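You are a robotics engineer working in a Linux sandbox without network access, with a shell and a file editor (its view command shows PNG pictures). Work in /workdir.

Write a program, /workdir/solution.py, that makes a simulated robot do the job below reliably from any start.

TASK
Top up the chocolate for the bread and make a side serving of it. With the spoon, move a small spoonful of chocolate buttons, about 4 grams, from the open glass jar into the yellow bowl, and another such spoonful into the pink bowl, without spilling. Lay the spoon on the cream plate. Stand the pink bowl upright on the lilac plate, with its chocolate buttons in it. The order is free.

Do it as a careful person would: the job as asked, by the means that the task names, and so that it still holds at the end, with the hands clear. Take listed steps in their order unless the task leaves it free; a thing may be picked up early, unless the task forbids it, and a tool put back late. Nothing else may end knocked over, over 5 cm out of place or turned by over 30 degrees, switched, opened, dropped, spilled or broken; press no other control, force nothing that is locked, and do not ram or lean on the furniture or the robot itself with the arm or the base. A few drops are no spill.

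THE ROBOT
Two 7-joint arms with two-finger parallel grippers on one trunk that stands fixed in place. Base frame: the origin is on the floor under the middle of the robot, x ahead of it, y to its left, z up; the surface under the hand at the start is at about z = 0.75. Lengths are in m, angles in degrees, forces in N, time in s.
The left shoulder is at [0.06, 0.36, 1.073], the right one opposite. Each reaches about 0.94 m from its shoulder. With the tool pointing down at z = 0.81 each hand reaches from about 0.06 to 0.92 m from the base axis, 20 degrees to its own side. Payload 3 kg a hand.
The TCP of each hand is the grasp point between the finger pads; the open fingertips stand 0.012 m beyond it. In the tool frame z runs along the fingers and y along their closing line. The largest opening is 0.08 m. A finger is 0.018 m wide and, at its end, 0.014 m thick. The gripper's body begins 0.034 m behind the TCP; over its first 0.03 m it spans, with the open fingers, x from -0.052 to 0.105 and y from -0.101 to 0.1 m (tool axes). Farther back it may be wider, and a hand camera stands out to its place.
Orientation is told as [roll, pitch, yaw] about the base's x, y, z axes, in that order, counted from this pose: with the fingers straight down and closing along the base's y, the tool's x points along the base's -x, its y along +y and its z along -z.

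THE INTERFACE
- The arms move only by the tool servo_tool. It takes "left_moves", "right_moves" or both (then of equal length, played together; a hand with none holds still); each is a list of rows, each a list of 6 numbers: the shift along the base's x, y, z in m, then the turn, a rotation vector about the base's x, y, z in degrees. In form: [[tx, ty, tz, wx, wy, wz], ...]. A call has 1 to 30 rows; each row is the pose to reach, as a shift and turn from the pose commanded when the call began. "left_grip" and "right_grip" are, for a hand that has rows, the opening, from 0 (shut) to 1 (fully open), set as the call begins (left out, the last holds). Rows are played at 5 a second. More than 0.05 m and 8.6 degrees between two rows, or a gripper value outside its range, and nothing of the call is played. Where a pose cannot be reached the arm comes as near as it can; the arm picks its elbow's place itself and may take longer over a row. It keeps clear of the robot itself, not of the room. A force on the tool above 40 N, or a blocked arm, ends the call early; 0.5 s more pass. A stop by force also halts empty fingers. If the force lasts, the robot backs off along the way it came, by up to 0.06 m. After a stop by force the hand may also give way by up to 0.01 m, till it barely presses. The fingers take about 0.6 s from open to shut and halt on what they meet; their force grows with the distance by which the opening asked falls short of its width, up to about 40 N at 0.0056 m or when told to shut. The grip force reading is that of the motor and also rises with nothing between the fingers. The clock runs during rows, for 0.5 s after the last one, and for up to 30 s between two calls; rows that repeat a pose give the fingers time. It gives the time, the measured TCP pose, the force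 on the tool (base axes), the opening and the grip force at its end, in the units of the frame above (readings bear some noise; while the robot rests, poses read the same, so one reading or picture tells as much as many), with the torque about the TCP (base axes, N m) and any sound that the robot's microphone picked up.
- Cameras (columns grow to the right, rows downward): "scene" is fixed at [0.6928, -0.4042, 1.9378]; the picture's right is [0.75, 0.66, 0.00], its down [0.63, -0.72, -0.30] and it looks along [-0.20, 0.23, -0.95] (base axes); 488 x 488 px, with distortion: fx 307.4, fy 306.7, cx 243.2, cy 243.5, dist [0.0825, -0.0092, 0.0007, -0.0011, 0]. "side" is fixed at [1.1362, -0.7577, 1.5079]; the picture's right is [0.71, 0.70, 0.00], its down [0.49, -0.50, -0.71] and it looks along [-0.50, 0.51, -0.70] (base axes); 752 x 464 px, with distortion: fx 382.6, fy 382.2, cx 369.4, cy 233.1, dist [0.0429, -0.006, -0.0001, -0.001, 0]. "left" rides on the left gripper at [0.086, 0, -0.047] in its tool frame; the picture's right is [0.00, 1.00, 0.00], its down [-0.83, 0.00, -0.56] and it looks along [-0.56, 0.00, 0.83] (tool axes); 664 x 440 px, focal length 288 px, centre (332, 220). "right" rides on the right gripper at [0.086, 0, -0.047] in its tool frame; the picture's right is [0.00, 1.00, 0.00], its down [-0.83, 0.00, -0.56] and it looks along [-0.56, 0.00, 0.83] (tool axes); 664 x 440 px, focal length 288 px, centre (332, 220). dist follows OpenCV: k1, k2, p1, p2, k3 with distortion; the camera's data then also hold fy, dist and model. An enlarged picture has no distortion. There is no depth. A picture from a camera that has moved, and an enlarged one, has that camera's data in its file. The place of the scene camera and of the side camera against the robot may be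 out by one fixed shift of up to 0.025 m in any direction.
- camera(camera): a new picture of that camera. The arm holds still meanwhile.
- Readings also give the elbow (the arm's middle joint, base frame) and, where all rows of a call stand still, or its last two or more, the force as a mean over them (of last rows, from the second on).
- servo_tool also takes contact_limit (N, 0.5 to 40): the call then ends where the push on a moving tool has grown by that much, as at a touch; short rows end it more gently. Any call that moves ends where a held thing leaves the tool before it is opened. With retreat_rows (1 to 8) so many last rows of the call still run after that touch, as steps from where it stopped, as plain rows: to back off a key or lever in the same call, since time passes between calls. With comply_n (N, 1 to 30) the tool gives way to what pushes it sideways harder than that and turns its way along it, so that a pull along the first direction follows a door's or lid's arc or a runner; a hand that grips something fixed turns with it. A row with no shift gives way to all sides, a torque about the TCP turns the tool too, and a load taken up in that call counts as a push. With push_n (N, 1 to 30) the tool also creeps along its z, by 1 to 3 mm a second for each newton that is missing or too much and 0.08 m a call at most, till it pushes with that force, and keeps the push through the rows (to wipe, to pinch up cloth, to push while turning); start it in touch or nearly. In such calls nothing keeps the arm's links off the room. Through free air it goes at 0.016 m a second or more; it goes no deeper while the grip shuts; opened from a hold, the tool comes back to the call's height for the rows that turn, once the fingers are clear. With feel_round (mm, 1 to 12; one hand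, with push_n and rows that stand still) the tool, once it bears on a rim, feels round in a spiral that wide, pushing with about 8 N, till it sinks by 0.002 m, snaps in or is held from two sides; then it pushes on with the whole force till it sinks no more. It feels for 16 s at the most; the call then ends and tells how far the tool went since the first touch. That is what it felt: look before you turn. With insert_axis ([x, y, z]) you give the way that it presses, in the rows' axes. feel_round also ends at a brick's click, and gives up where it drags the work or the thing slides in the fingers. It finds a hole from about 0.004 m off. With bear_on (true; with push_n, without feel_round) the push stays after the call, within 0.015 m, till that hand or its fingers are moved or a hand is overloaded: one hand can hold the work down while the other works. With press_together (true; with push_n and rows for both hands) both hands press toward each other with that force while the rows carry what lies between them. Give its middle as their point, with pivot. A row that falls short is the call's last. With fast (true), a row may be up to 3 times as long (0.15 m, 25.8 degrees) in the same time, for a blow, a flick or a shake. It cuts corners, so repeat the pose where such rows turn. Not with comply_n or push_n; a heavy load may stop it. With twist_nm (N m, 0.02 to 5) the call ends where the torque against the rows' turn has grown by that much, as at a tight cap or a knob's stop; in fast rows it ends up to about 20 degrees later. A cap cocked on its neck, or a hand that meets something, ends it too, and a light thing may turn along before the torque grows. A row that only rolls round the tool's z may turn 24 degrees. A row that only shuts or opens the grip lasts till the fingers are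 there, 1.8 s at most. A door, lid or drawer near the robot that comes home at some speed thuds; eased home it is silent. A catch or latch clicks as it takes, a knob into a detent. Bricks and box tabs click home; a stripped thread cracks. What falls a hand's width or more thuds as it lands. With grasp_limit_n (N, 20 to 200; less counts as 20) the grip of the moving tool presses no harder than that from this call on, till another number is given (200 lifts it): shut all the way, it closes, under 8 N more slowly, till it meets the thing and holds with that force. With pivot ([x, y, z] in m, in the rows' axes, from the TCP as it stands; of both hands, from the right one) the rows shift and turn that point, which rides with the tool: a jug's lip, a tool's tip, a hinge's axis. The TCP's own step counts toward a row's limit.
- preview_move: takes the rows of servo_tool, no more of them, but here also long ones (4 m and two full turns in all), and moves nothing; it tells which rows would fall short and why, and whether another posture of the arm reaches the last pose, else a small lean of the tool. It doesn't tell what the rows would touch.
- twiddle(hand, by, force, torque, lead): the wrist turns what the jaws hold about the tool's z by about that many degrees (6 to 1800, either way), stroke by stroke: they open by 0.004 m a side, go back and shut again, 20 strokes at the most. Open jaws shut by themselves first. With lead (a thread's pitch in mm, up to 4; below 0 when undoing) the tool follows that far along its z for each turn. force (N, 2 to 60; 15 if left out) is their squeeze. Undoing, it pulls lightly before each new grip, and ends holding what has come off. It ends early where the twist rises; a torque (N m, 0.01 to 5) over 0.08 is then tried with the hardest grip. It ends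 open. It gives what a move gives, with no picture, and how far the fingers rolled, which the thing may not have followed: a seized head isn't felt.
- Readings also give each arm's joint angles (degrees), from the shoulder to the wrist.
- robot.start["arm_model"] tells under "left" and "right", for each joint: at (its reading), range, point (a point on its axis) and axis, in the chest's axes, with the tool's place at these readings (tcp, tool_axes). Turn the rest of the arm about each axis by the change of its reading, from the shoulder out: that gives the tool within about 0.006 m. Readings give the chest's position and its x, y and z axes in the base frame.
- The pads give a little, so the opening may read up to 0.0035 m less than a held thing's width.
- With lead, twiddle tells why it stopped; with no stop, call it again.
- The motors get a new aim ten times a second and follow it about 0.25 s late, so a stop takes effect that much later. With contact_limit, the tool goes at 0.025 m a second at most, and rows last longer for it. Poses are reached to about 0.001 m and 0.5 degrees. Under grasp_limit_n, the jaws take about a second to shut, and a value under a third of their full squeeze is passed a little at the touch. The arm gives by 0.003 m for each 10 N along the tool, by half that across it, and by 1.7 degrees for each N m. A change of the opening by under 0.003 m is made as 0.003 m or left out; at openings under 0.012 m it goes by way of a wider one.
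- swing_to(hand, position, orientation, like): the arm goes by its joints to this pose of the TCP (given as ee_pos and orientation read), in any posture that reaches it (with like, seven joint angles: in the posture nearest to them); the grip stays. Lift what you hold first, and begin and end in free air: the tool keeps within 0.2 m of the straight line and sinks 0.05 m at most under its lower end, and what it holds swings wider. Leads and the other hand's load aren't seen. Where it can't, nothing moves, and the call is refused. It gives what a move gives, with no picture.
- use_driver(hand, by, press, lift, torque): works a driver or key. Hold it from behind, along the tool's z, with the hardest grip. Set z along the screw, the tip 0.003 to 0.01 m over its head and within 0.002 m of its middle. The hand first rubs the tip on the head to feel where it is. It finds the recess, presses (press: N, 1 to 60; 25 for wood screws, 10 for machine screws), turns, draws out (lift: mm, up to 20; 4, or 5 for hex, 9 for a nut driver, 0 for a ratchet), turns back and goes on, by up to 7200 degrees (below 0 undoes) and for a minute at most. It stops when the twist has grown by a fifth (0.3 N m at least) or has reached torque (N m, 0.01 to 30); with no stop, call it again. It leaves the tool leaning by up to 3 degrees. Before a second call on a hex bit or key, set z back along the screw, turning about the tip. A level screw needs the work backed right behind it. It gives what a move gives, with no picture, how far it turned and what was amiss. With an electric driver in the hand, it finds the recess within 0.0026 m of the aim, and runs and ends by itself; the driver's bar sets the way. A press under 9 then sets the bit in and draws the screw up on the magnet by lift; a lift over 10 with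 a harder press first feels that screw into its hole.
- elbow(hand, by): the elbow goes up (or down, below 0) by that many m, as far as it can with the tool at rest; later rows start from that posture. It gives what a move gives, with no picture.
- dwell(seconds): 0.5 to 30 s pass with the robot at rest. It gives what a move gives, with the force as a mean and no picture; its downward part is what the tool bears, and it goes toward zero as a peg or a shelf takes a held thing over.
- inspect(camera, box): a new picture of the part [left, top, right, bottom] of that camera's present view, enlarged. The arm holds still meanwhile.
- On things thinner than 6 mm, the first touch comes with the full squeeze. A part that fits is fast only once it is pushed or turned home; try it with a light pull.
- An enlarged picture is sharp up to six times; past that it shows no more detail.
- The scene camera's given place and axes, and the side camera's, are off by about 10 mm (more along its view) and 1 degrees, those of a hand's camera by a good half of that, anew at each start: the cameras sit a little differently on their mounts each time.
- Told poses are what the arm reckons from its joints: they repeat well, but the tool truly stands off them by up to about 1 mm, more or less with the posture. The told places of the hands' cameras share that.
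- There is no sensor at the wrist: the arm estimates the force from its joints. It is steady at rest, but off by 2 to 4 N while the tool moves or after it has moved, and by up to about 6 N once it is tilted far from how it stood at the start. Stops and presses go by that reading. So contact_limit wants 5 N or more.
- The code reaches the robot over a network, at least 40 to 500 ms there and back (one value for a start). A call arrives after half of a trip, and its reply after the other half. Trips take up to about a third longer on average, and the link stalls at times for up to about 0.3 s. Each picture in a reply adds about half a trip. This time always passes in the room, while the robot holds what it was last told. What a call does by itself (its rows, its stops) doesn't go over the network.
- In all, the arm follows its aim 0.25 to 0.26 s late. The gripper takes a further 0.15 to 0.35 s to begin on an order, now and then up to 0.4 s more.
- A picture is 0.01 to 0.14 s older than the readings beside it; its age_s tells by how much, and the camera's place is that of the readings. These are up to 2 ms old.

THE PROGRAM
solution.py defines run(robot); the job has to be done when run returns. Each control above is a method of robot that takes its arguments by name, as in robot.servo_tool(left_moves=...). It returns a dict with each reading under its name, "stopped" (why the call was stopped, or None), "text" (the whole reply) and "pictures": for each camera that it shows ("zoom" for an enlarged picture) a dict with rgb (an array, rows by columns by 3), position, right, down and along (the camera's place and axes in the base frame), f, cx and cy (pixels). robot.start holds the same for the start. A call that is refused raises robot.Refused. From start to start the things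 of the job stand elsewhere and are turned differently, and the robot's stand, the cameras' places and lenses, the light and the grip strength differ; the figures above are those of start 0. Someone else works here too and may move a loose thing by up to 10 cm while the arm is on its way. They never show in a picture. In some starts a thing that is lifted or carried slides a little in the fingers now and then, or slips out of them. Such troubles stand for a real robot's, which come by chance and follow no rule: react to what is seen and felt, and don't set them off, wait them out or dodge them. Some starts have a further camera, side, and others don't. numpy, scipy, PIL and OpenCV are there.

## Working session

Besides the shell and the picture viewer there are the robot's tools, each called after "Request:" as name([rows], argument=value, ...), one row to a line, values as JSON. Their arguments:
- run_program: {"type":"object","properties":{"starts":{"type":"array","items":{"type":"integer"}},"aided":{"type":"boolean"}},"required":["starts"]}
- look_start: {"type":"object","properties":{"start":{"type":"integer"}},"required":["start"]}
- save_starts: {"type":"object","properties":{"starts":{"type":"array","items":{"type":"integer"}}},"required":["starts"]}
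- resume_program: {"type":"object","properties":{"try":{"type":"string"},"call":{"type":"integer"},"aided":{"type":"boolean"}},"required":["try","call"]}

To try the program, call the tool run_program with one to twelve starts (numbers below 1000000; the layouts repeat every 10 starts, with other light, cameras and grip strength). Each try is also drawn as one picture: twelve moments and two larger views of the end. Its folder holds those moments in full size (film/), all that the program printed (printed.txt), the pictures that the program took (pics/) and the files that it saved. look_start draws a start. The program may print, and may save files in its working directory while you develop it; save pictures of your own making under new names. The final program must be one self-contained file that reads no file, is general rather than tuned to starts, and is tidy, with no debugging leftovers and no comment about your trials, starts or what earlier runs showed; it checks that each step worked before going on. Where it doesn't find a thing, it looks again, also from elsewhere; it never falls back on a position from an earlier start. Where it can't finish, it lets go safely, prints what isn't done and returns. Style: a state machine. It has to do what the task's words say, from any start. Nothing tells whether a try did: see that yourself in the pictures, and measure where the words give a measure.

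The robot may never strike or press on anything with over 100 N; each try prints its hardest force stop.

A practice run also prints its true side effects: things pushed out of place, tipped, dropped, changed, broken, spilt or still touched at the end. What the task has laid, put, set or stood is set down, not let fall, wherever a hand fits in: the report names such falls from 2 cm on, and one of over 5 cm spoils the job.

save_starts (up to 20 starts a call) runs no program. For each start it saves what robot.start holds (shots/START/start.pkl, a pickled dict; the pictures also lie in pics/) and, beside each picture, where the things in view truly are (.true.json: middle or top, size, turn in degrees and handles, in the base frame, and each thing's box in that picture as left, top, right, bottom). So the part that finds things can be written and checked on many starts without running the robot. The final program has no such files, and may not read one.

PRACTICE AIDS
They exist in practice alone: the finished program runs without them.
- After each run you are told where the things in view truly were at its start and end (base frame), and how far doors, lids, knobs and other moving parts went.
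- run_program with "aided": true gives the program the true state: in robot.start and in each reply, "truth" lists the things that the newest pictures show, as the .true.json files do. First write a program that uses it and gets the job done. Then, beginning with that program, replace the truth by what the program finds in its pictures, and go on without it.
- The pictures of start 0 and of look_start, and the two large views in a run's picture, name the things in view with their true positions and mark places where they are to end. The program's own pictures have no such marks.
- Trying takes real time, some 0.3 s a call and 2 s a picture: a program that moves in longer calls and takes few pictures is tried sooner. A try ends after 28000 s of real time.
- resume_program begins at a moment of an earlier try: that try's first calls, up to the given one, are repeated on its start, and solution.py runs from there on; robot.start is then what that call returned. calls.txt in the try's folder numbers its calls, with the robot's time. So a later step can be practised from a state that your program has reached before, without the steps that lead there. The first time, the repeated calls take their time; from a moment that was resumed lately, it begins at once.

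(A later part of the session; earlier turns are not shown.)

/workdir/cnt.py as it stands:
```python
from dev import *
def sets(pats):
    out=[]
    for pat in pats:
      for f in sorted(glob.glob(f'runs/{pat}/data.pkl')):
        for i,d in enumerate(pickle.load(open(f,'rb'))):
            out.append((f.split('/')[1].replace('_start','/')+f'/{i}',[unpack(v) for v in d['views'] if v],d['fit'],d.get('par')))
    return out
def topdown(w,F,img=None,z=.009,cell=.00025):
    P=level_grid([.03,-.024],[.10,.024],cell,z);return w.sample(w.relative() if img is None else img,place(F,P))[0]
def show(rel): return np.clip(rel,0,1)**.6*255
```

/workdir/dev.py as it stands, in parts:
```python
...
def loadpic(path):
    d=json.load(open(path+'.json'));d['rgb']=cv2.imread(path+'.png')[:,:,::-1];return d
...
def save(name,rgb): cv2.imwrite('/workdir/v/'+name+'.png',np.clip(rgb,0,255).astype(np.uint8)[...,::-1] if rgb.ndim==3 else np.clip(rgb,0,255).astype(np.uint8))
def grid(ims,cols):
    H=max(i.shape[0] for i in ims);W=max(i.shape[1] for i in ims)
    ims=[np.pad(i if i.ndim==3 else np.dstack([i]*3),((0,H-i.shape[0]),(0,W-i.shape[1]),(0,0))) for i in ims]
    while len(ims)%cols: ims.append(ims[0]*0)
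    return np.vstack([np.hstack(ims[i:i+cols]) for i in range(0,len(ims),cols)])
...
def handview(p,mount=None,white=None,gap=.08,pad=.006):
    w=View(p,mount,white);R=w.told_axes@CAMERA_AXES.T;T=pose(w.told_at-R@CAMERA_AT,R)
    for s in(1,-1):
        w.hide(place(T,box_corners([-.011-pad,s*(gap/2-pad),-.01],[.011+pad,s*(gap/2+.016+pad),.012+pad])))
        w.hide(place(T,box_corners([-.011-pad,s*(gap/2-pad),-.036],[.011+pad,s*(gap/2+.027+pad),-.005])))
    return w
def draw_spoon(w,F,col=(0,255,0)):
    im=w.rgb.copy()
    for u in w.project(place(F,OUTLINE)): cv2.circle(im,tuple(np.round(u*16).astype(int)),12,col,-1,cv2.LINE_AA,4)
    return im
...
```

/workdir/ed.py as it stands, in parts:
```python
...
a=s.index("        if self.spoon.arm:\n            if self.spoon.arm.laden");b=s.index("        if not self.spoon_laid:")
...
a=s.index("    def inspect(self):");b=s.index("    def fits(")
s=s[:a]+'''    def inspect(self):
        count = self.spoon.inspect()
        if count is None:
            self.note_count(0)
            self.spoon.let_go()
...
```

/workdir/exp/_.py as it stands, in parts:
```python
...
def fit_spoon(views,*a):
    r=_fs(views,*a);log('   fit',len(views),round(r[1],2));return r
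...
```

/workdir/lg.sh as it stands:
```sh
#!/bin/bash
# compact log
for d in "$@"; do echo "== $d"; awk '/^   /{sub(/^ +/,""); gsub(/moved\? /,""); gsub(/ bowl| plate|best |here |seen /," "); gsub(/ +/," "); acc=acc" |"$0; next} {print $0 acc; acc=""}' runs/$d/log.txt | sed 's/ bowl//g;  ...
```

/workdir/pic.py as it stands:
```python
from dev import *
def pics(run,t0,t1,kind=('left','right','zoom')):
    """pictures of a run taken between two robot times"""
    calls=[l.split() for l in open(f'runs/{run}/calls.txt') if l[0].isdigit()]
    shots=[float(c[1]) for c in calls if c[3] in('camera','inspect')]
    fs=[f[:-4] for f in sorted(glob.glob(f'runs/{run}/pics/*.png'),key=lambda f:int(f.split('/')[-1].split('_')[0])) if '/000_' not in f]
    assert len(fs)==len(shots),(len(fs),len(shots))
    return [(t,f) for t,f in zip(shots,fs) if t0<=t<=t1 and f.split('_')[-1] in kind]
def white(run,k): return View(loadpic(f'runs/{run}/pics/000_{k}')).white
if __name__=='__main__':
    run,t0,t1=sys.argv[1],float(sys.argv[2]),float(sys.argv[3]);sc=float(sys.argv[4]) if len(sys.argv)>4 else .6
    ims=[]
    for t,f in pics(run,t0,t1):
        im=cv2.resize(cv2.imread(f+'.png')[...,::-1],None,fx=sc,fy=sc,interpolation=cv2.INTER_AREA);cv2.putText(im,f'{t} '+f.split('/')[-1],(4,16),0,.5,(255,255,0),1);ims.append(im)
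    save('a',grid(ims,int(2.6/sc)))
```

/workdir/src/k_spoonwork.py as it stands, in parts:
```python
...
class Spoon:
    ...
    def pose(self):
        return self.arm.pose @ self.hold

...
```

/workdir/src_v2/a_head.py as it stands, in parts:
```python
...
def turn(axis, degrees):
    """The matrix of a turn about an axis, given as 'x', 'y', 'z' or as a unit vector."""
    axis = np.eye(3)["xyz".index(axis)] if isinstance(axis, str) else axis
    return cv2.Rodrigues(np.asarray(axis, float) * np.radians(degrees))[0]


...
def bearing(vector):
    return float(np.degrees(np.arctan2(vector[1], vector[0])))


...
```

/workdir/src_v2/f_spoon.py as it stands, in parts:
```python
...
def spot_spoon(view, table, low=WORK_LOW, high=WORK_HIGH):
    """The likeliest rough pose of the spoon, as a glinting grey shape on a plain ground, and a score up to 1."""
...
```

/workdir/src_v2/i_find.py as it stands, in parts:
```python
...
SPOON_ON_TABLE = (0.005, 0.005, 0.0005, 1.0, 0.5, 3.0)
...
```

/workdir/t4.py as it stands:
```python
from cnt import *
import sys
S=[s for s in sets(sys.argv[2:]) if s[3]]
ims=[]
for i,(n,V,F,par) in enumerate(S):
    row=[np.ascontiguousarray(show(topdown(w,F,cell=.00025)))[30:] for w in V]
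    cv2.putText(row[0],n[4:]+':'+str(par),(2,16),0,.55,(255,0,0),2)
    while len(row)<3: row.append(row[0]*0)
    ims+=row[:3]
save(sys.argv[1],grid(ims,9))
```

```bash
cd /workdir && ./lg.sh 018_start7 | cut -c1-190; OMP_NUM_THREADS=1 python3 t4.py a '018*'
```

```text
== 018_start7
72 survey -> choose 
96 fetch_spoon !! Trouble(the right arm was stopped: stopped in row 7 (right hand): the held thing left the tool; the commanded pose is now the measured one) |fit 1 0.27 |fit 1 0.27 |fit 1 0
108 recover -> choose 
144 fetch_spoon -> choose right (0.014, 180) 0.0055 |fit 1 0.06 |fit 1 0.01 |fit 1 0.17 |fit 1 0.16 |fit 1 0.17 |fit 1 0.2
166 hand_over -> choose left (-0.077, None) 0.0027
177 inspect -> scoop 0 yellow: 0, pink: 0 slip [2.5, -0.7, -1.4, -1.6, -2.1, -0.6] d 0.0145 0.0027 |fit 3 0.41
195 scoop -> inspect |jar False 0.60 0.60 0.95
208 inspect -> scoop 12 yellow: 0, pink: 0 slip [2.3, -1.2, -2.8, -1.3, -2.6, -0.7] d 0.0145 0.0027 |fit 3 0.5
236 scoop -> inspect |jar False 0.60 0.60 1.00 |jar False 0.44 0.43 1.00 |jar False 0.68 0.68 0.94
249 inspect -> scoop 3 yellow: 0, pink: 0 slip [2.4, -1.3, -3.1, -0.9, -2.6, -0.5] d 0.0184 0.0027 |fit 3 0.45
276 scoop -> inspect |jar False 0.54 0.52 1.00 |jar False 0.43 0.40 1.00 |jar False 0.61 0.61 0.96
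288 inspect -> scoop 7 yellow: 0, pink: 0 slip [2.8, -1.3, -3.7, -0.8, -3.0, -0.6] d 0.0169 0.0027 |fit 3 0.47
316 scoop -> inspect |jar False 0.50 0.49 1.00 |jar False 0.67 0.66 1.00 |jar False 0.63 0.63 0.94
329 inspect -> pour 5 yellow: 0, pink: 0 slip [3.1, -1.3, -3.8, -0.5, -3.0, -0.5] d 0.0178 0.0027 |fit 3 0.46
348 pour -> inspect |yellow False 0.79 0.79 1.00 |yellow False 0.78 0.78 1.00 |yellow False 0.68 0.67 0.86
358 inspect -> scoop 0 yellow: 5, pink: 0 slip [3.1, -1.2, -3.1, -1.3, -3.2, -0.6] d 0.0178 0.0027 |fit 3 0.41
378 scoop -> inspect |jar False 0.69 0.69 0.95
390 inspect -> scoop 0 yellow: 5, pink: 0 slip [2.7, -1.6, -3.0, -1.5, -2.6, -0.6] d 0.0178 0.0027 |fit 3 0.42
409 scoop -> inspect |jar False 0.69 0.69 0.95
421 inspect -> scoop 3 yellow: 5, pink: 0 slip [3.0, -1.6, -3.1, -1.7, -2.9, -0.7] d 0.0178 0.0027 |fit 3 0.41
448 scoop -> inspect |jar False 0.55 0.54 1.00 |jar False 0.54 0.53 1.00 |jar False 0.70 0.70 0.94
461 inspect -> scoop 1 yellow: 5, pink: 0 slip [2.9, -1.3, -3.6, -1.1, -2.9, -0.8] d 0.0163 0.0027 |fit 3 0.42
488 scoop -> inspect |jar False 0.52 0.50 1.00 |jar False 0.56 0.52 1.00 |jar False 0.67 0.67 0.95
500 inspect -> scoop 8 yellow: 5, pink: 0 slip [2.7, -1.4, -3.8, -1.5, -3.1, -0.7] d 0.0136 0.0027 |fit 3 0.46
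528 scoop -> inspect |jar False 0.55 0.48 1.00 |jar False 0.54 0.47 1.00 |jar False 0.70 0.70 0.95
541 inspect -> scoop 7 yellow: 5, pink: 0 slip [3.0, -1.2, -4.1, -1.3, -3.0, -0.9] d 0.0151 0.0027 |fit 3 0.41
568 scoop -> inspect |jar False 0.47 0.41 1.00 |jar False 0.54 0.50 1.00 |jar False 0.63 0.63 0.95
581 inspect -> scoop 4 yellow: 5, pink: 0 slip [3.0, -1.2, -3.7, -0.8, -3.1, -0.8] d 0.016 0.0027 |fit 3 0.46
608 scoop -> inspect |jar False 0.47 0.41 1.00 |jar False 0.56 0.49 1.00 |jar False 0.64 0.64 0.95
621 inspect -> scoop 4 yellow: 5, pink: 0 slip [3.2, -1.4, -4.3, -1.1, -3.3, -0.8] d 0.0151 0.0027 |fit 3 0.44
648 scoop -> inspect |jar False 0.67 0.63 1.00 |jar False 0.52 0.51 1.00 |jar False 0.67 0.67 0.95
661 inspect -> scoop 7 yellow: 5, pink: 0 slip [3.1, -1.0, -4.6, -0.7, -3.3, -0.8] d 0.0142 0.0027 |fit 3 0.45
688 scoop -> inspect |jar False 0.53 0.51 1.00 |jar False 0.61 0.59 1.00 |jar False 0.71 0.71 0.95
701 inspect -> pour 5 yellow: 5, pink: 0 slip [3.1, -1.2, -4.7, -1.2, -3.6, -1.0] d 0.0151 0.0027 |fit 3 0.43
721 pour -> inspect |pink False 0.87 0.87 1.00 |pink False 0.83 0.80 1.00 |pink False 0.74 0.69 0.86
732 inspect -> hand_back 0 yellow: 5, pink: 5 slip [3.1, -1.2, -3.5, -1.3, -3.3, -0.9] d 0.0151 0.0027 |fit 3 0.41
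758 hand_back -> choose right (0.014, 180) 0.0055
822 lay_spoon !! Trouble("the cream plate cant be measured")
827 recover -> choose 
898 lay_spoon !! Trouble("the cream plate cant be measured")
1179 lay_spoon !! Trouble(the right arm was stopped: stopped (right hand): the held thing left the tool; the commanded pose is now the measured one)
1216 fetch_spoon !! Trouble(the spoon is not in the fingers) |fit 1 0.08 |fit 1 0.08 |fit 1 0.05 |fit 1 0.07 |fit 1 0.23 |fit 1 0.23 |fit 1 0.23 |fit 1 0.23 |fit 1 0.16 |fit 1 0.21 |fit 1 0.
1248 fetch_spoon !! Trouble(the spoon is not in the fingers) |fit 1 0.23 |fit 1 0.22 |fit 1 0.22 |fit 1 0.22 |fit 1 0.17 |fit 1 0.2 |fit 1 0.03
1316 fetch_spoon -> choose right (0.014, 0) 0.0055 |fit 1 0.24 |fit 1 0.24 |fit 1 0.24 |fit 1 0.24 |fit 1 0.19 |fit 1 0.18 |fit 1 0.19 |fit 1 0.17
1360 lay_spoon -> choose |cream False 0.82 0.82 0.53 |cream False 0.76 0.76 0.46 |fit 1 0.2 |fit 1 0.22 |fit 1 0.2 |fit 1 0.23
1388 fetch_bowl -> choose |pink False 0.97 0.97 1.00 |pink False 0.83 0.82 0.80
1414 stand_bowl -> check |lilac False 0.74 0.74 0.42 |lilac False 0.68 0.68 0.35
1425 check -> choose |lilac False 0.68 0.68 0.32 |fit 1 0.21 |fit 1 0.22 |fit 1 0.21 |fit 1 0.24
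jar: [0.677, 0.235, 0.75], yellow: [0.632, -0.019, 0.75], cream plate: [0.452, -0.317, 0.75], lilac plate: [0.935, -0.288, 0.75], pink: [0.937, -0.289, 0.76] [ 0.4295 -0.3103 0.7635]
```

View /workdir/runs/018_start7/film.png

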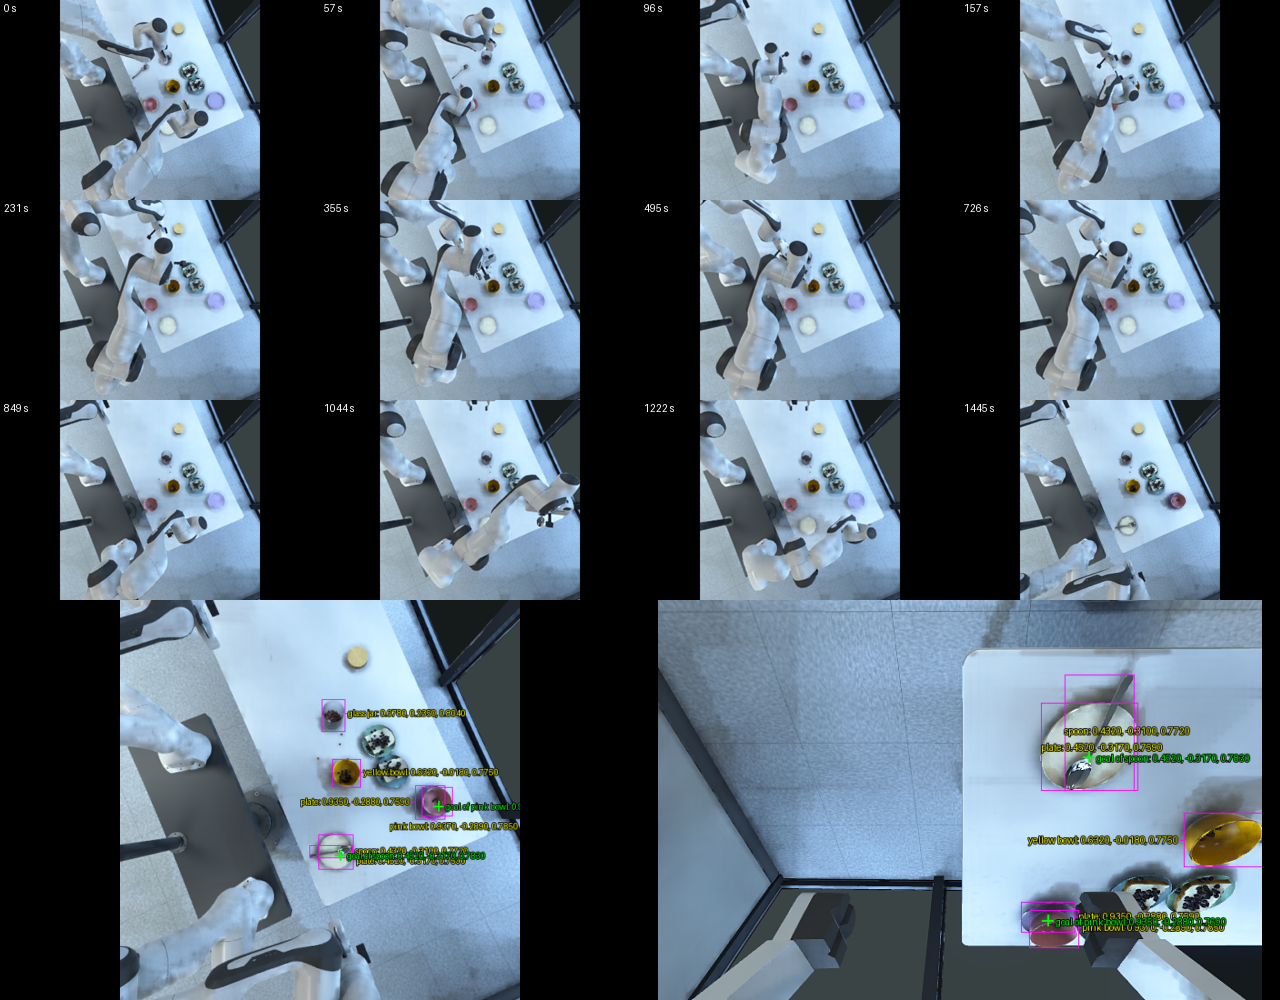

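```bash
cd /workdir && OMP_NUM_THREADS=1 python3 pic.py 018_start7 175 280 .5
```

```text
(no output)
```

View /workdir/v/a.png

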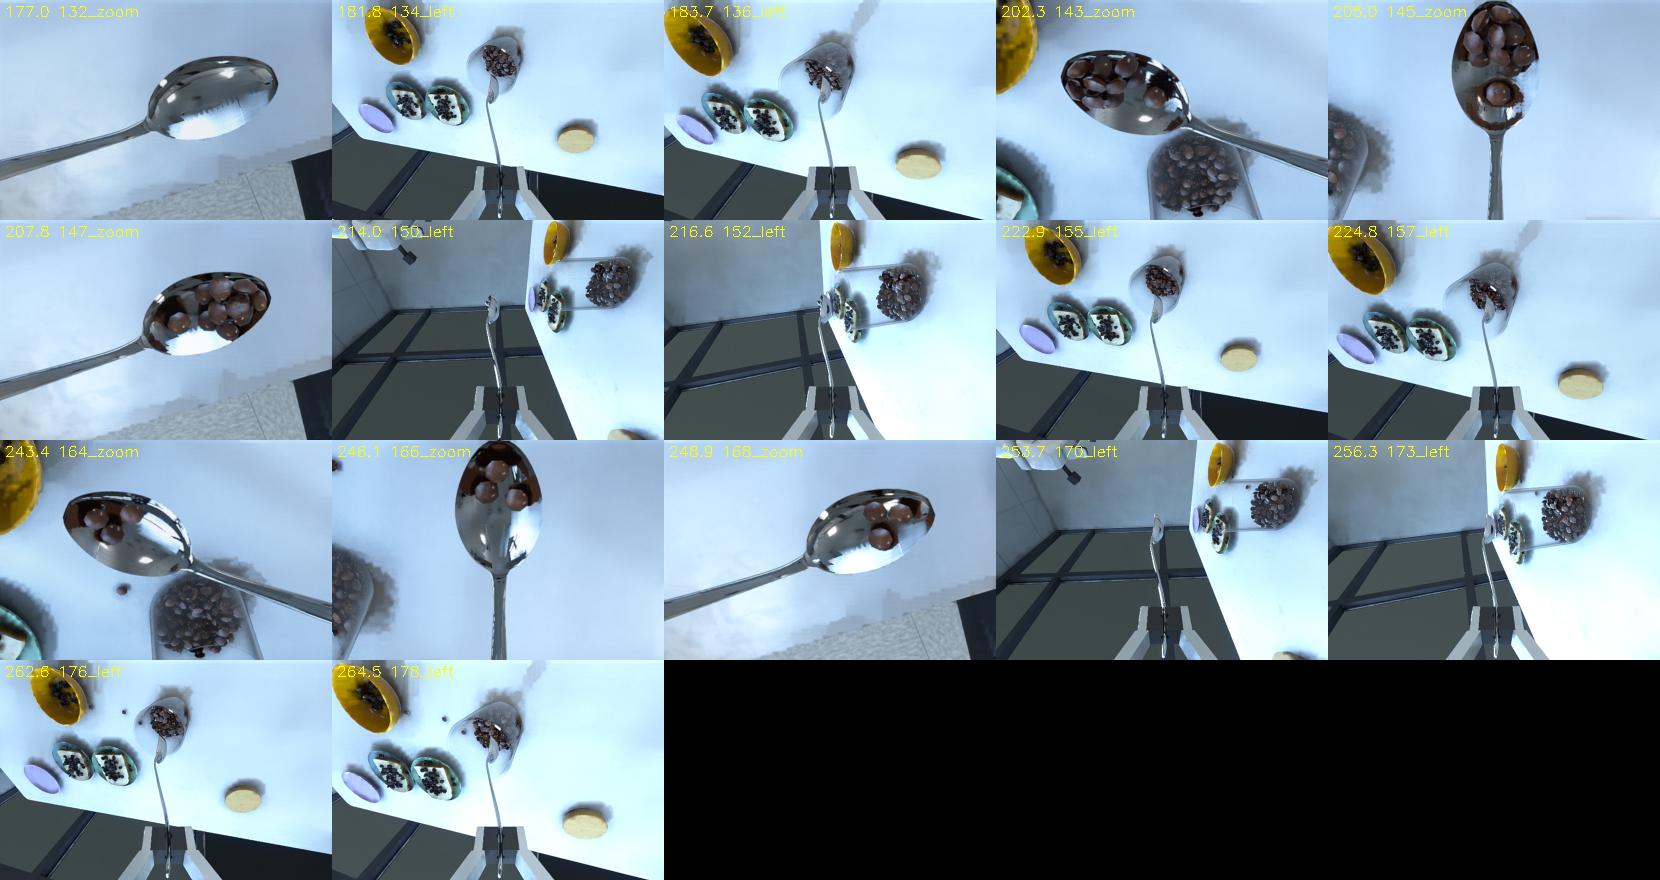

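```bash
cd /workdir && OMP_NUM_THREADS=1 python3 pic.py 018_start7 1170 1330 .4; python3 - <<'E'
import cv2;print(cv2.imread('/workdir/v/a.png').shape)
E
```

```text
(880, 1596, 3)
```

View /workdir/v/a.png

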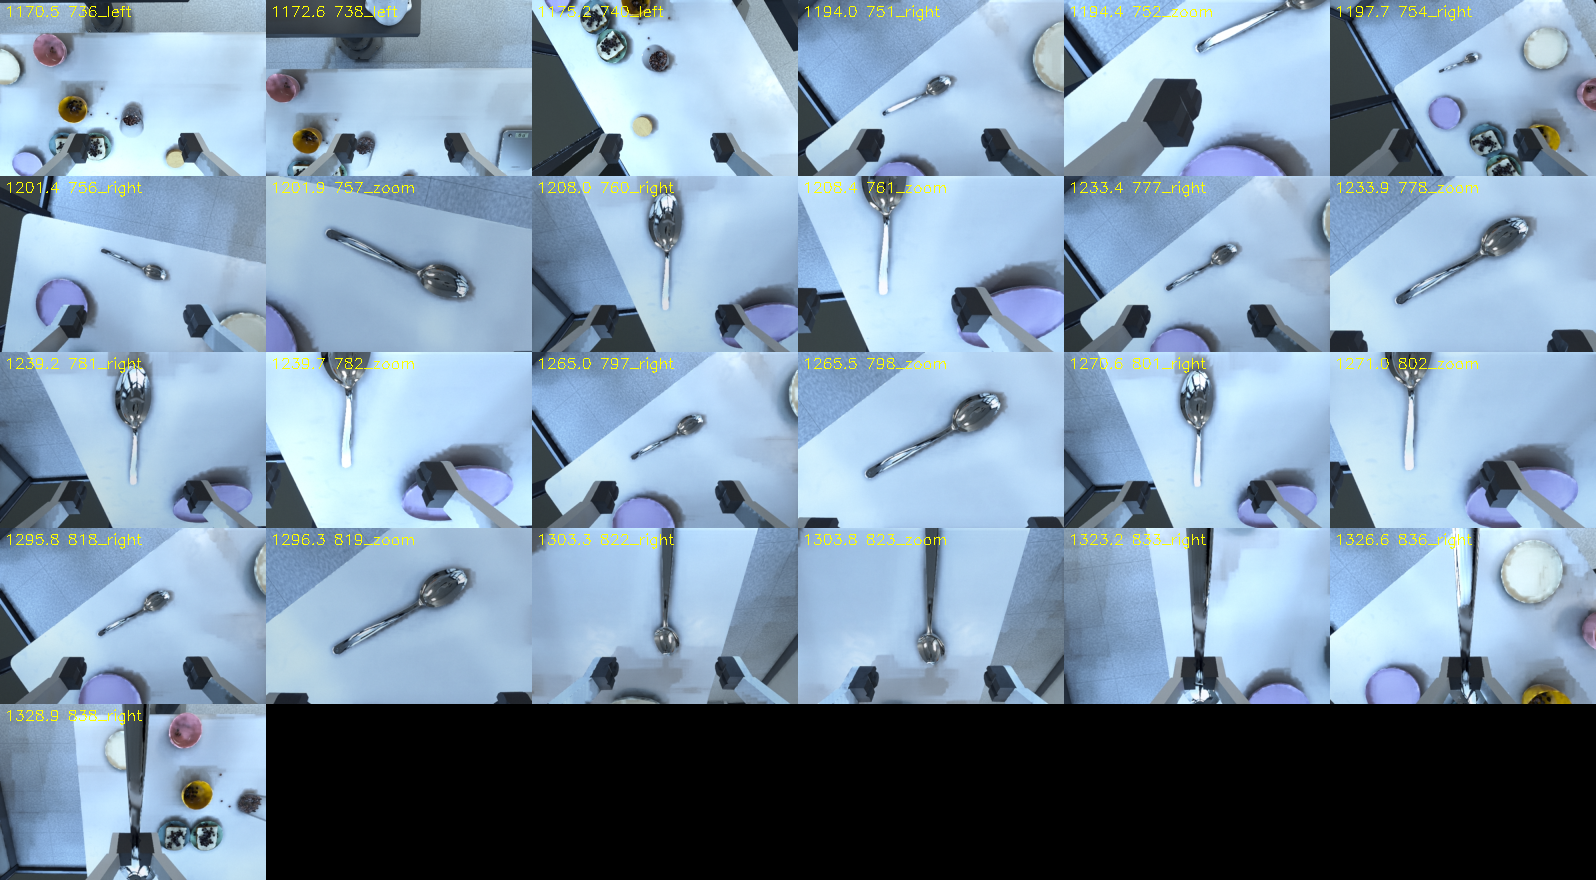

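```bash
cd /workdir && cat > t14.py <<'E'
from pic import *
run='018_start7';wh=white(run,'right');ims=[]
for t0,t1 in((1201,1202),(1207,1209),(1239,1240),(1303,1304)):
    P=pics(run,t0,t1);w0=handview(loadpic(P[0][1]),None,wh)
    rough,sc=spot_spoon(w0,.75);print(t0,rough[:3,3],round(bearing(rough[:3,0]),1),round(sc,2),'cam',w0.at)
    for t,f in P:
        w=handview(loadpic(f),None,w0.white)
        for nm,F in(('up',rough),('down',rough@pose([0,0,.0155],turn('x',180)@turn('y',-8)))):
            S,sc=fit_spoon([w],F,SPOON_ON_TABLE if nm=='up' else (.005,.005,.001,1,2,3));print('  ',t,nm,S[:3,3],round(bearing(S[:3,0]),1),round(sc,2))
            if nm=='up': ims.append(cv2.resize(draw_spoon(w,S),None,fx=.7,fy=.7,interpolation=cv2.INTER_AREA))
save('a',grid(ims,4))
E
OMP_NUM_THREADS=1 python3 t14.py; awk '$2>1207 && $2<1218' runs/018_start7/calls.txt
```

```text
1201 [ 0.7636 -0.4475  0.75  ] 168.0 0.98 cam [ 0.7462 -0.4661  1.0688]
   1201.4 up [ 0.7684 -0.4488  0.7509] 170.1 0.2
   1201.4 down [ 0.7632 -0.4487  0.7662] 169.6 0.15
   1201.9 up [ 0.769 -0.448  0.751] 169.5 0.22
   1201.9 down [ 0.763  -0.4457  0.7659] 167.8 0.2
1207 [ 0.7562 -0.4382  0.75  ] 171.0 0.59 cam [ 0.6761 -0.4304  0.9012]
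   1208.0 up [ 0.7658 -0.4449  0.7506] 170.4 0.14
   1208.0 down [ 0.7621 -0.4435  0.7666] 169.6 0.11
   1208.4 up [ 0.7651 -0.4441  0.75  ] 168.6 0.2
   1208.4 down [ 0.7695 -0.445   0.7674] 168.0 0.19
1239 [ 0.755 -0.424  0.75 ] 180.0 0.51 cam [ 0.6724 -0.4212  0.8886]
   1239.2 up [ 0.7693 -0.4278  0.7499] 176.8 0.17
   1239.2 down [ 0.7669 -0.4277  0.7673] 173.4 0.11
   1239.7 up [ 0.7702 -0.4246  0.7499] 179.8 0.14
   1239.7 down [ 0.7504 -0.4259  0.7644] 173.8 0.09
1303 [ 0.7586 -0.4268  0.75  ] 174.0 0.92 cam [ 0.8436 -0.4333  0.8885]
   1303.3 up [ 0.7758 -0.4287  0.7499] 174.0 0.17
   1303.3 down [ 0.7586 -0.4262  0.7662] 174.7 0.15
   1303.8 up [ 0.7724 -0.4277  0.7496] 173.7 0.19
   1303.8 down [ 0.7592 -0.4259  0.7661] 174.4 0.18
689 1207.8 s servo_tool
690 1208.0 s camera
691 1208.4 s inspect
692 1210.9 s servo_tool
693 1212.8 s servo_tool
694 1214.8 s servo_tool
695 1216.5 s servo_tool
```

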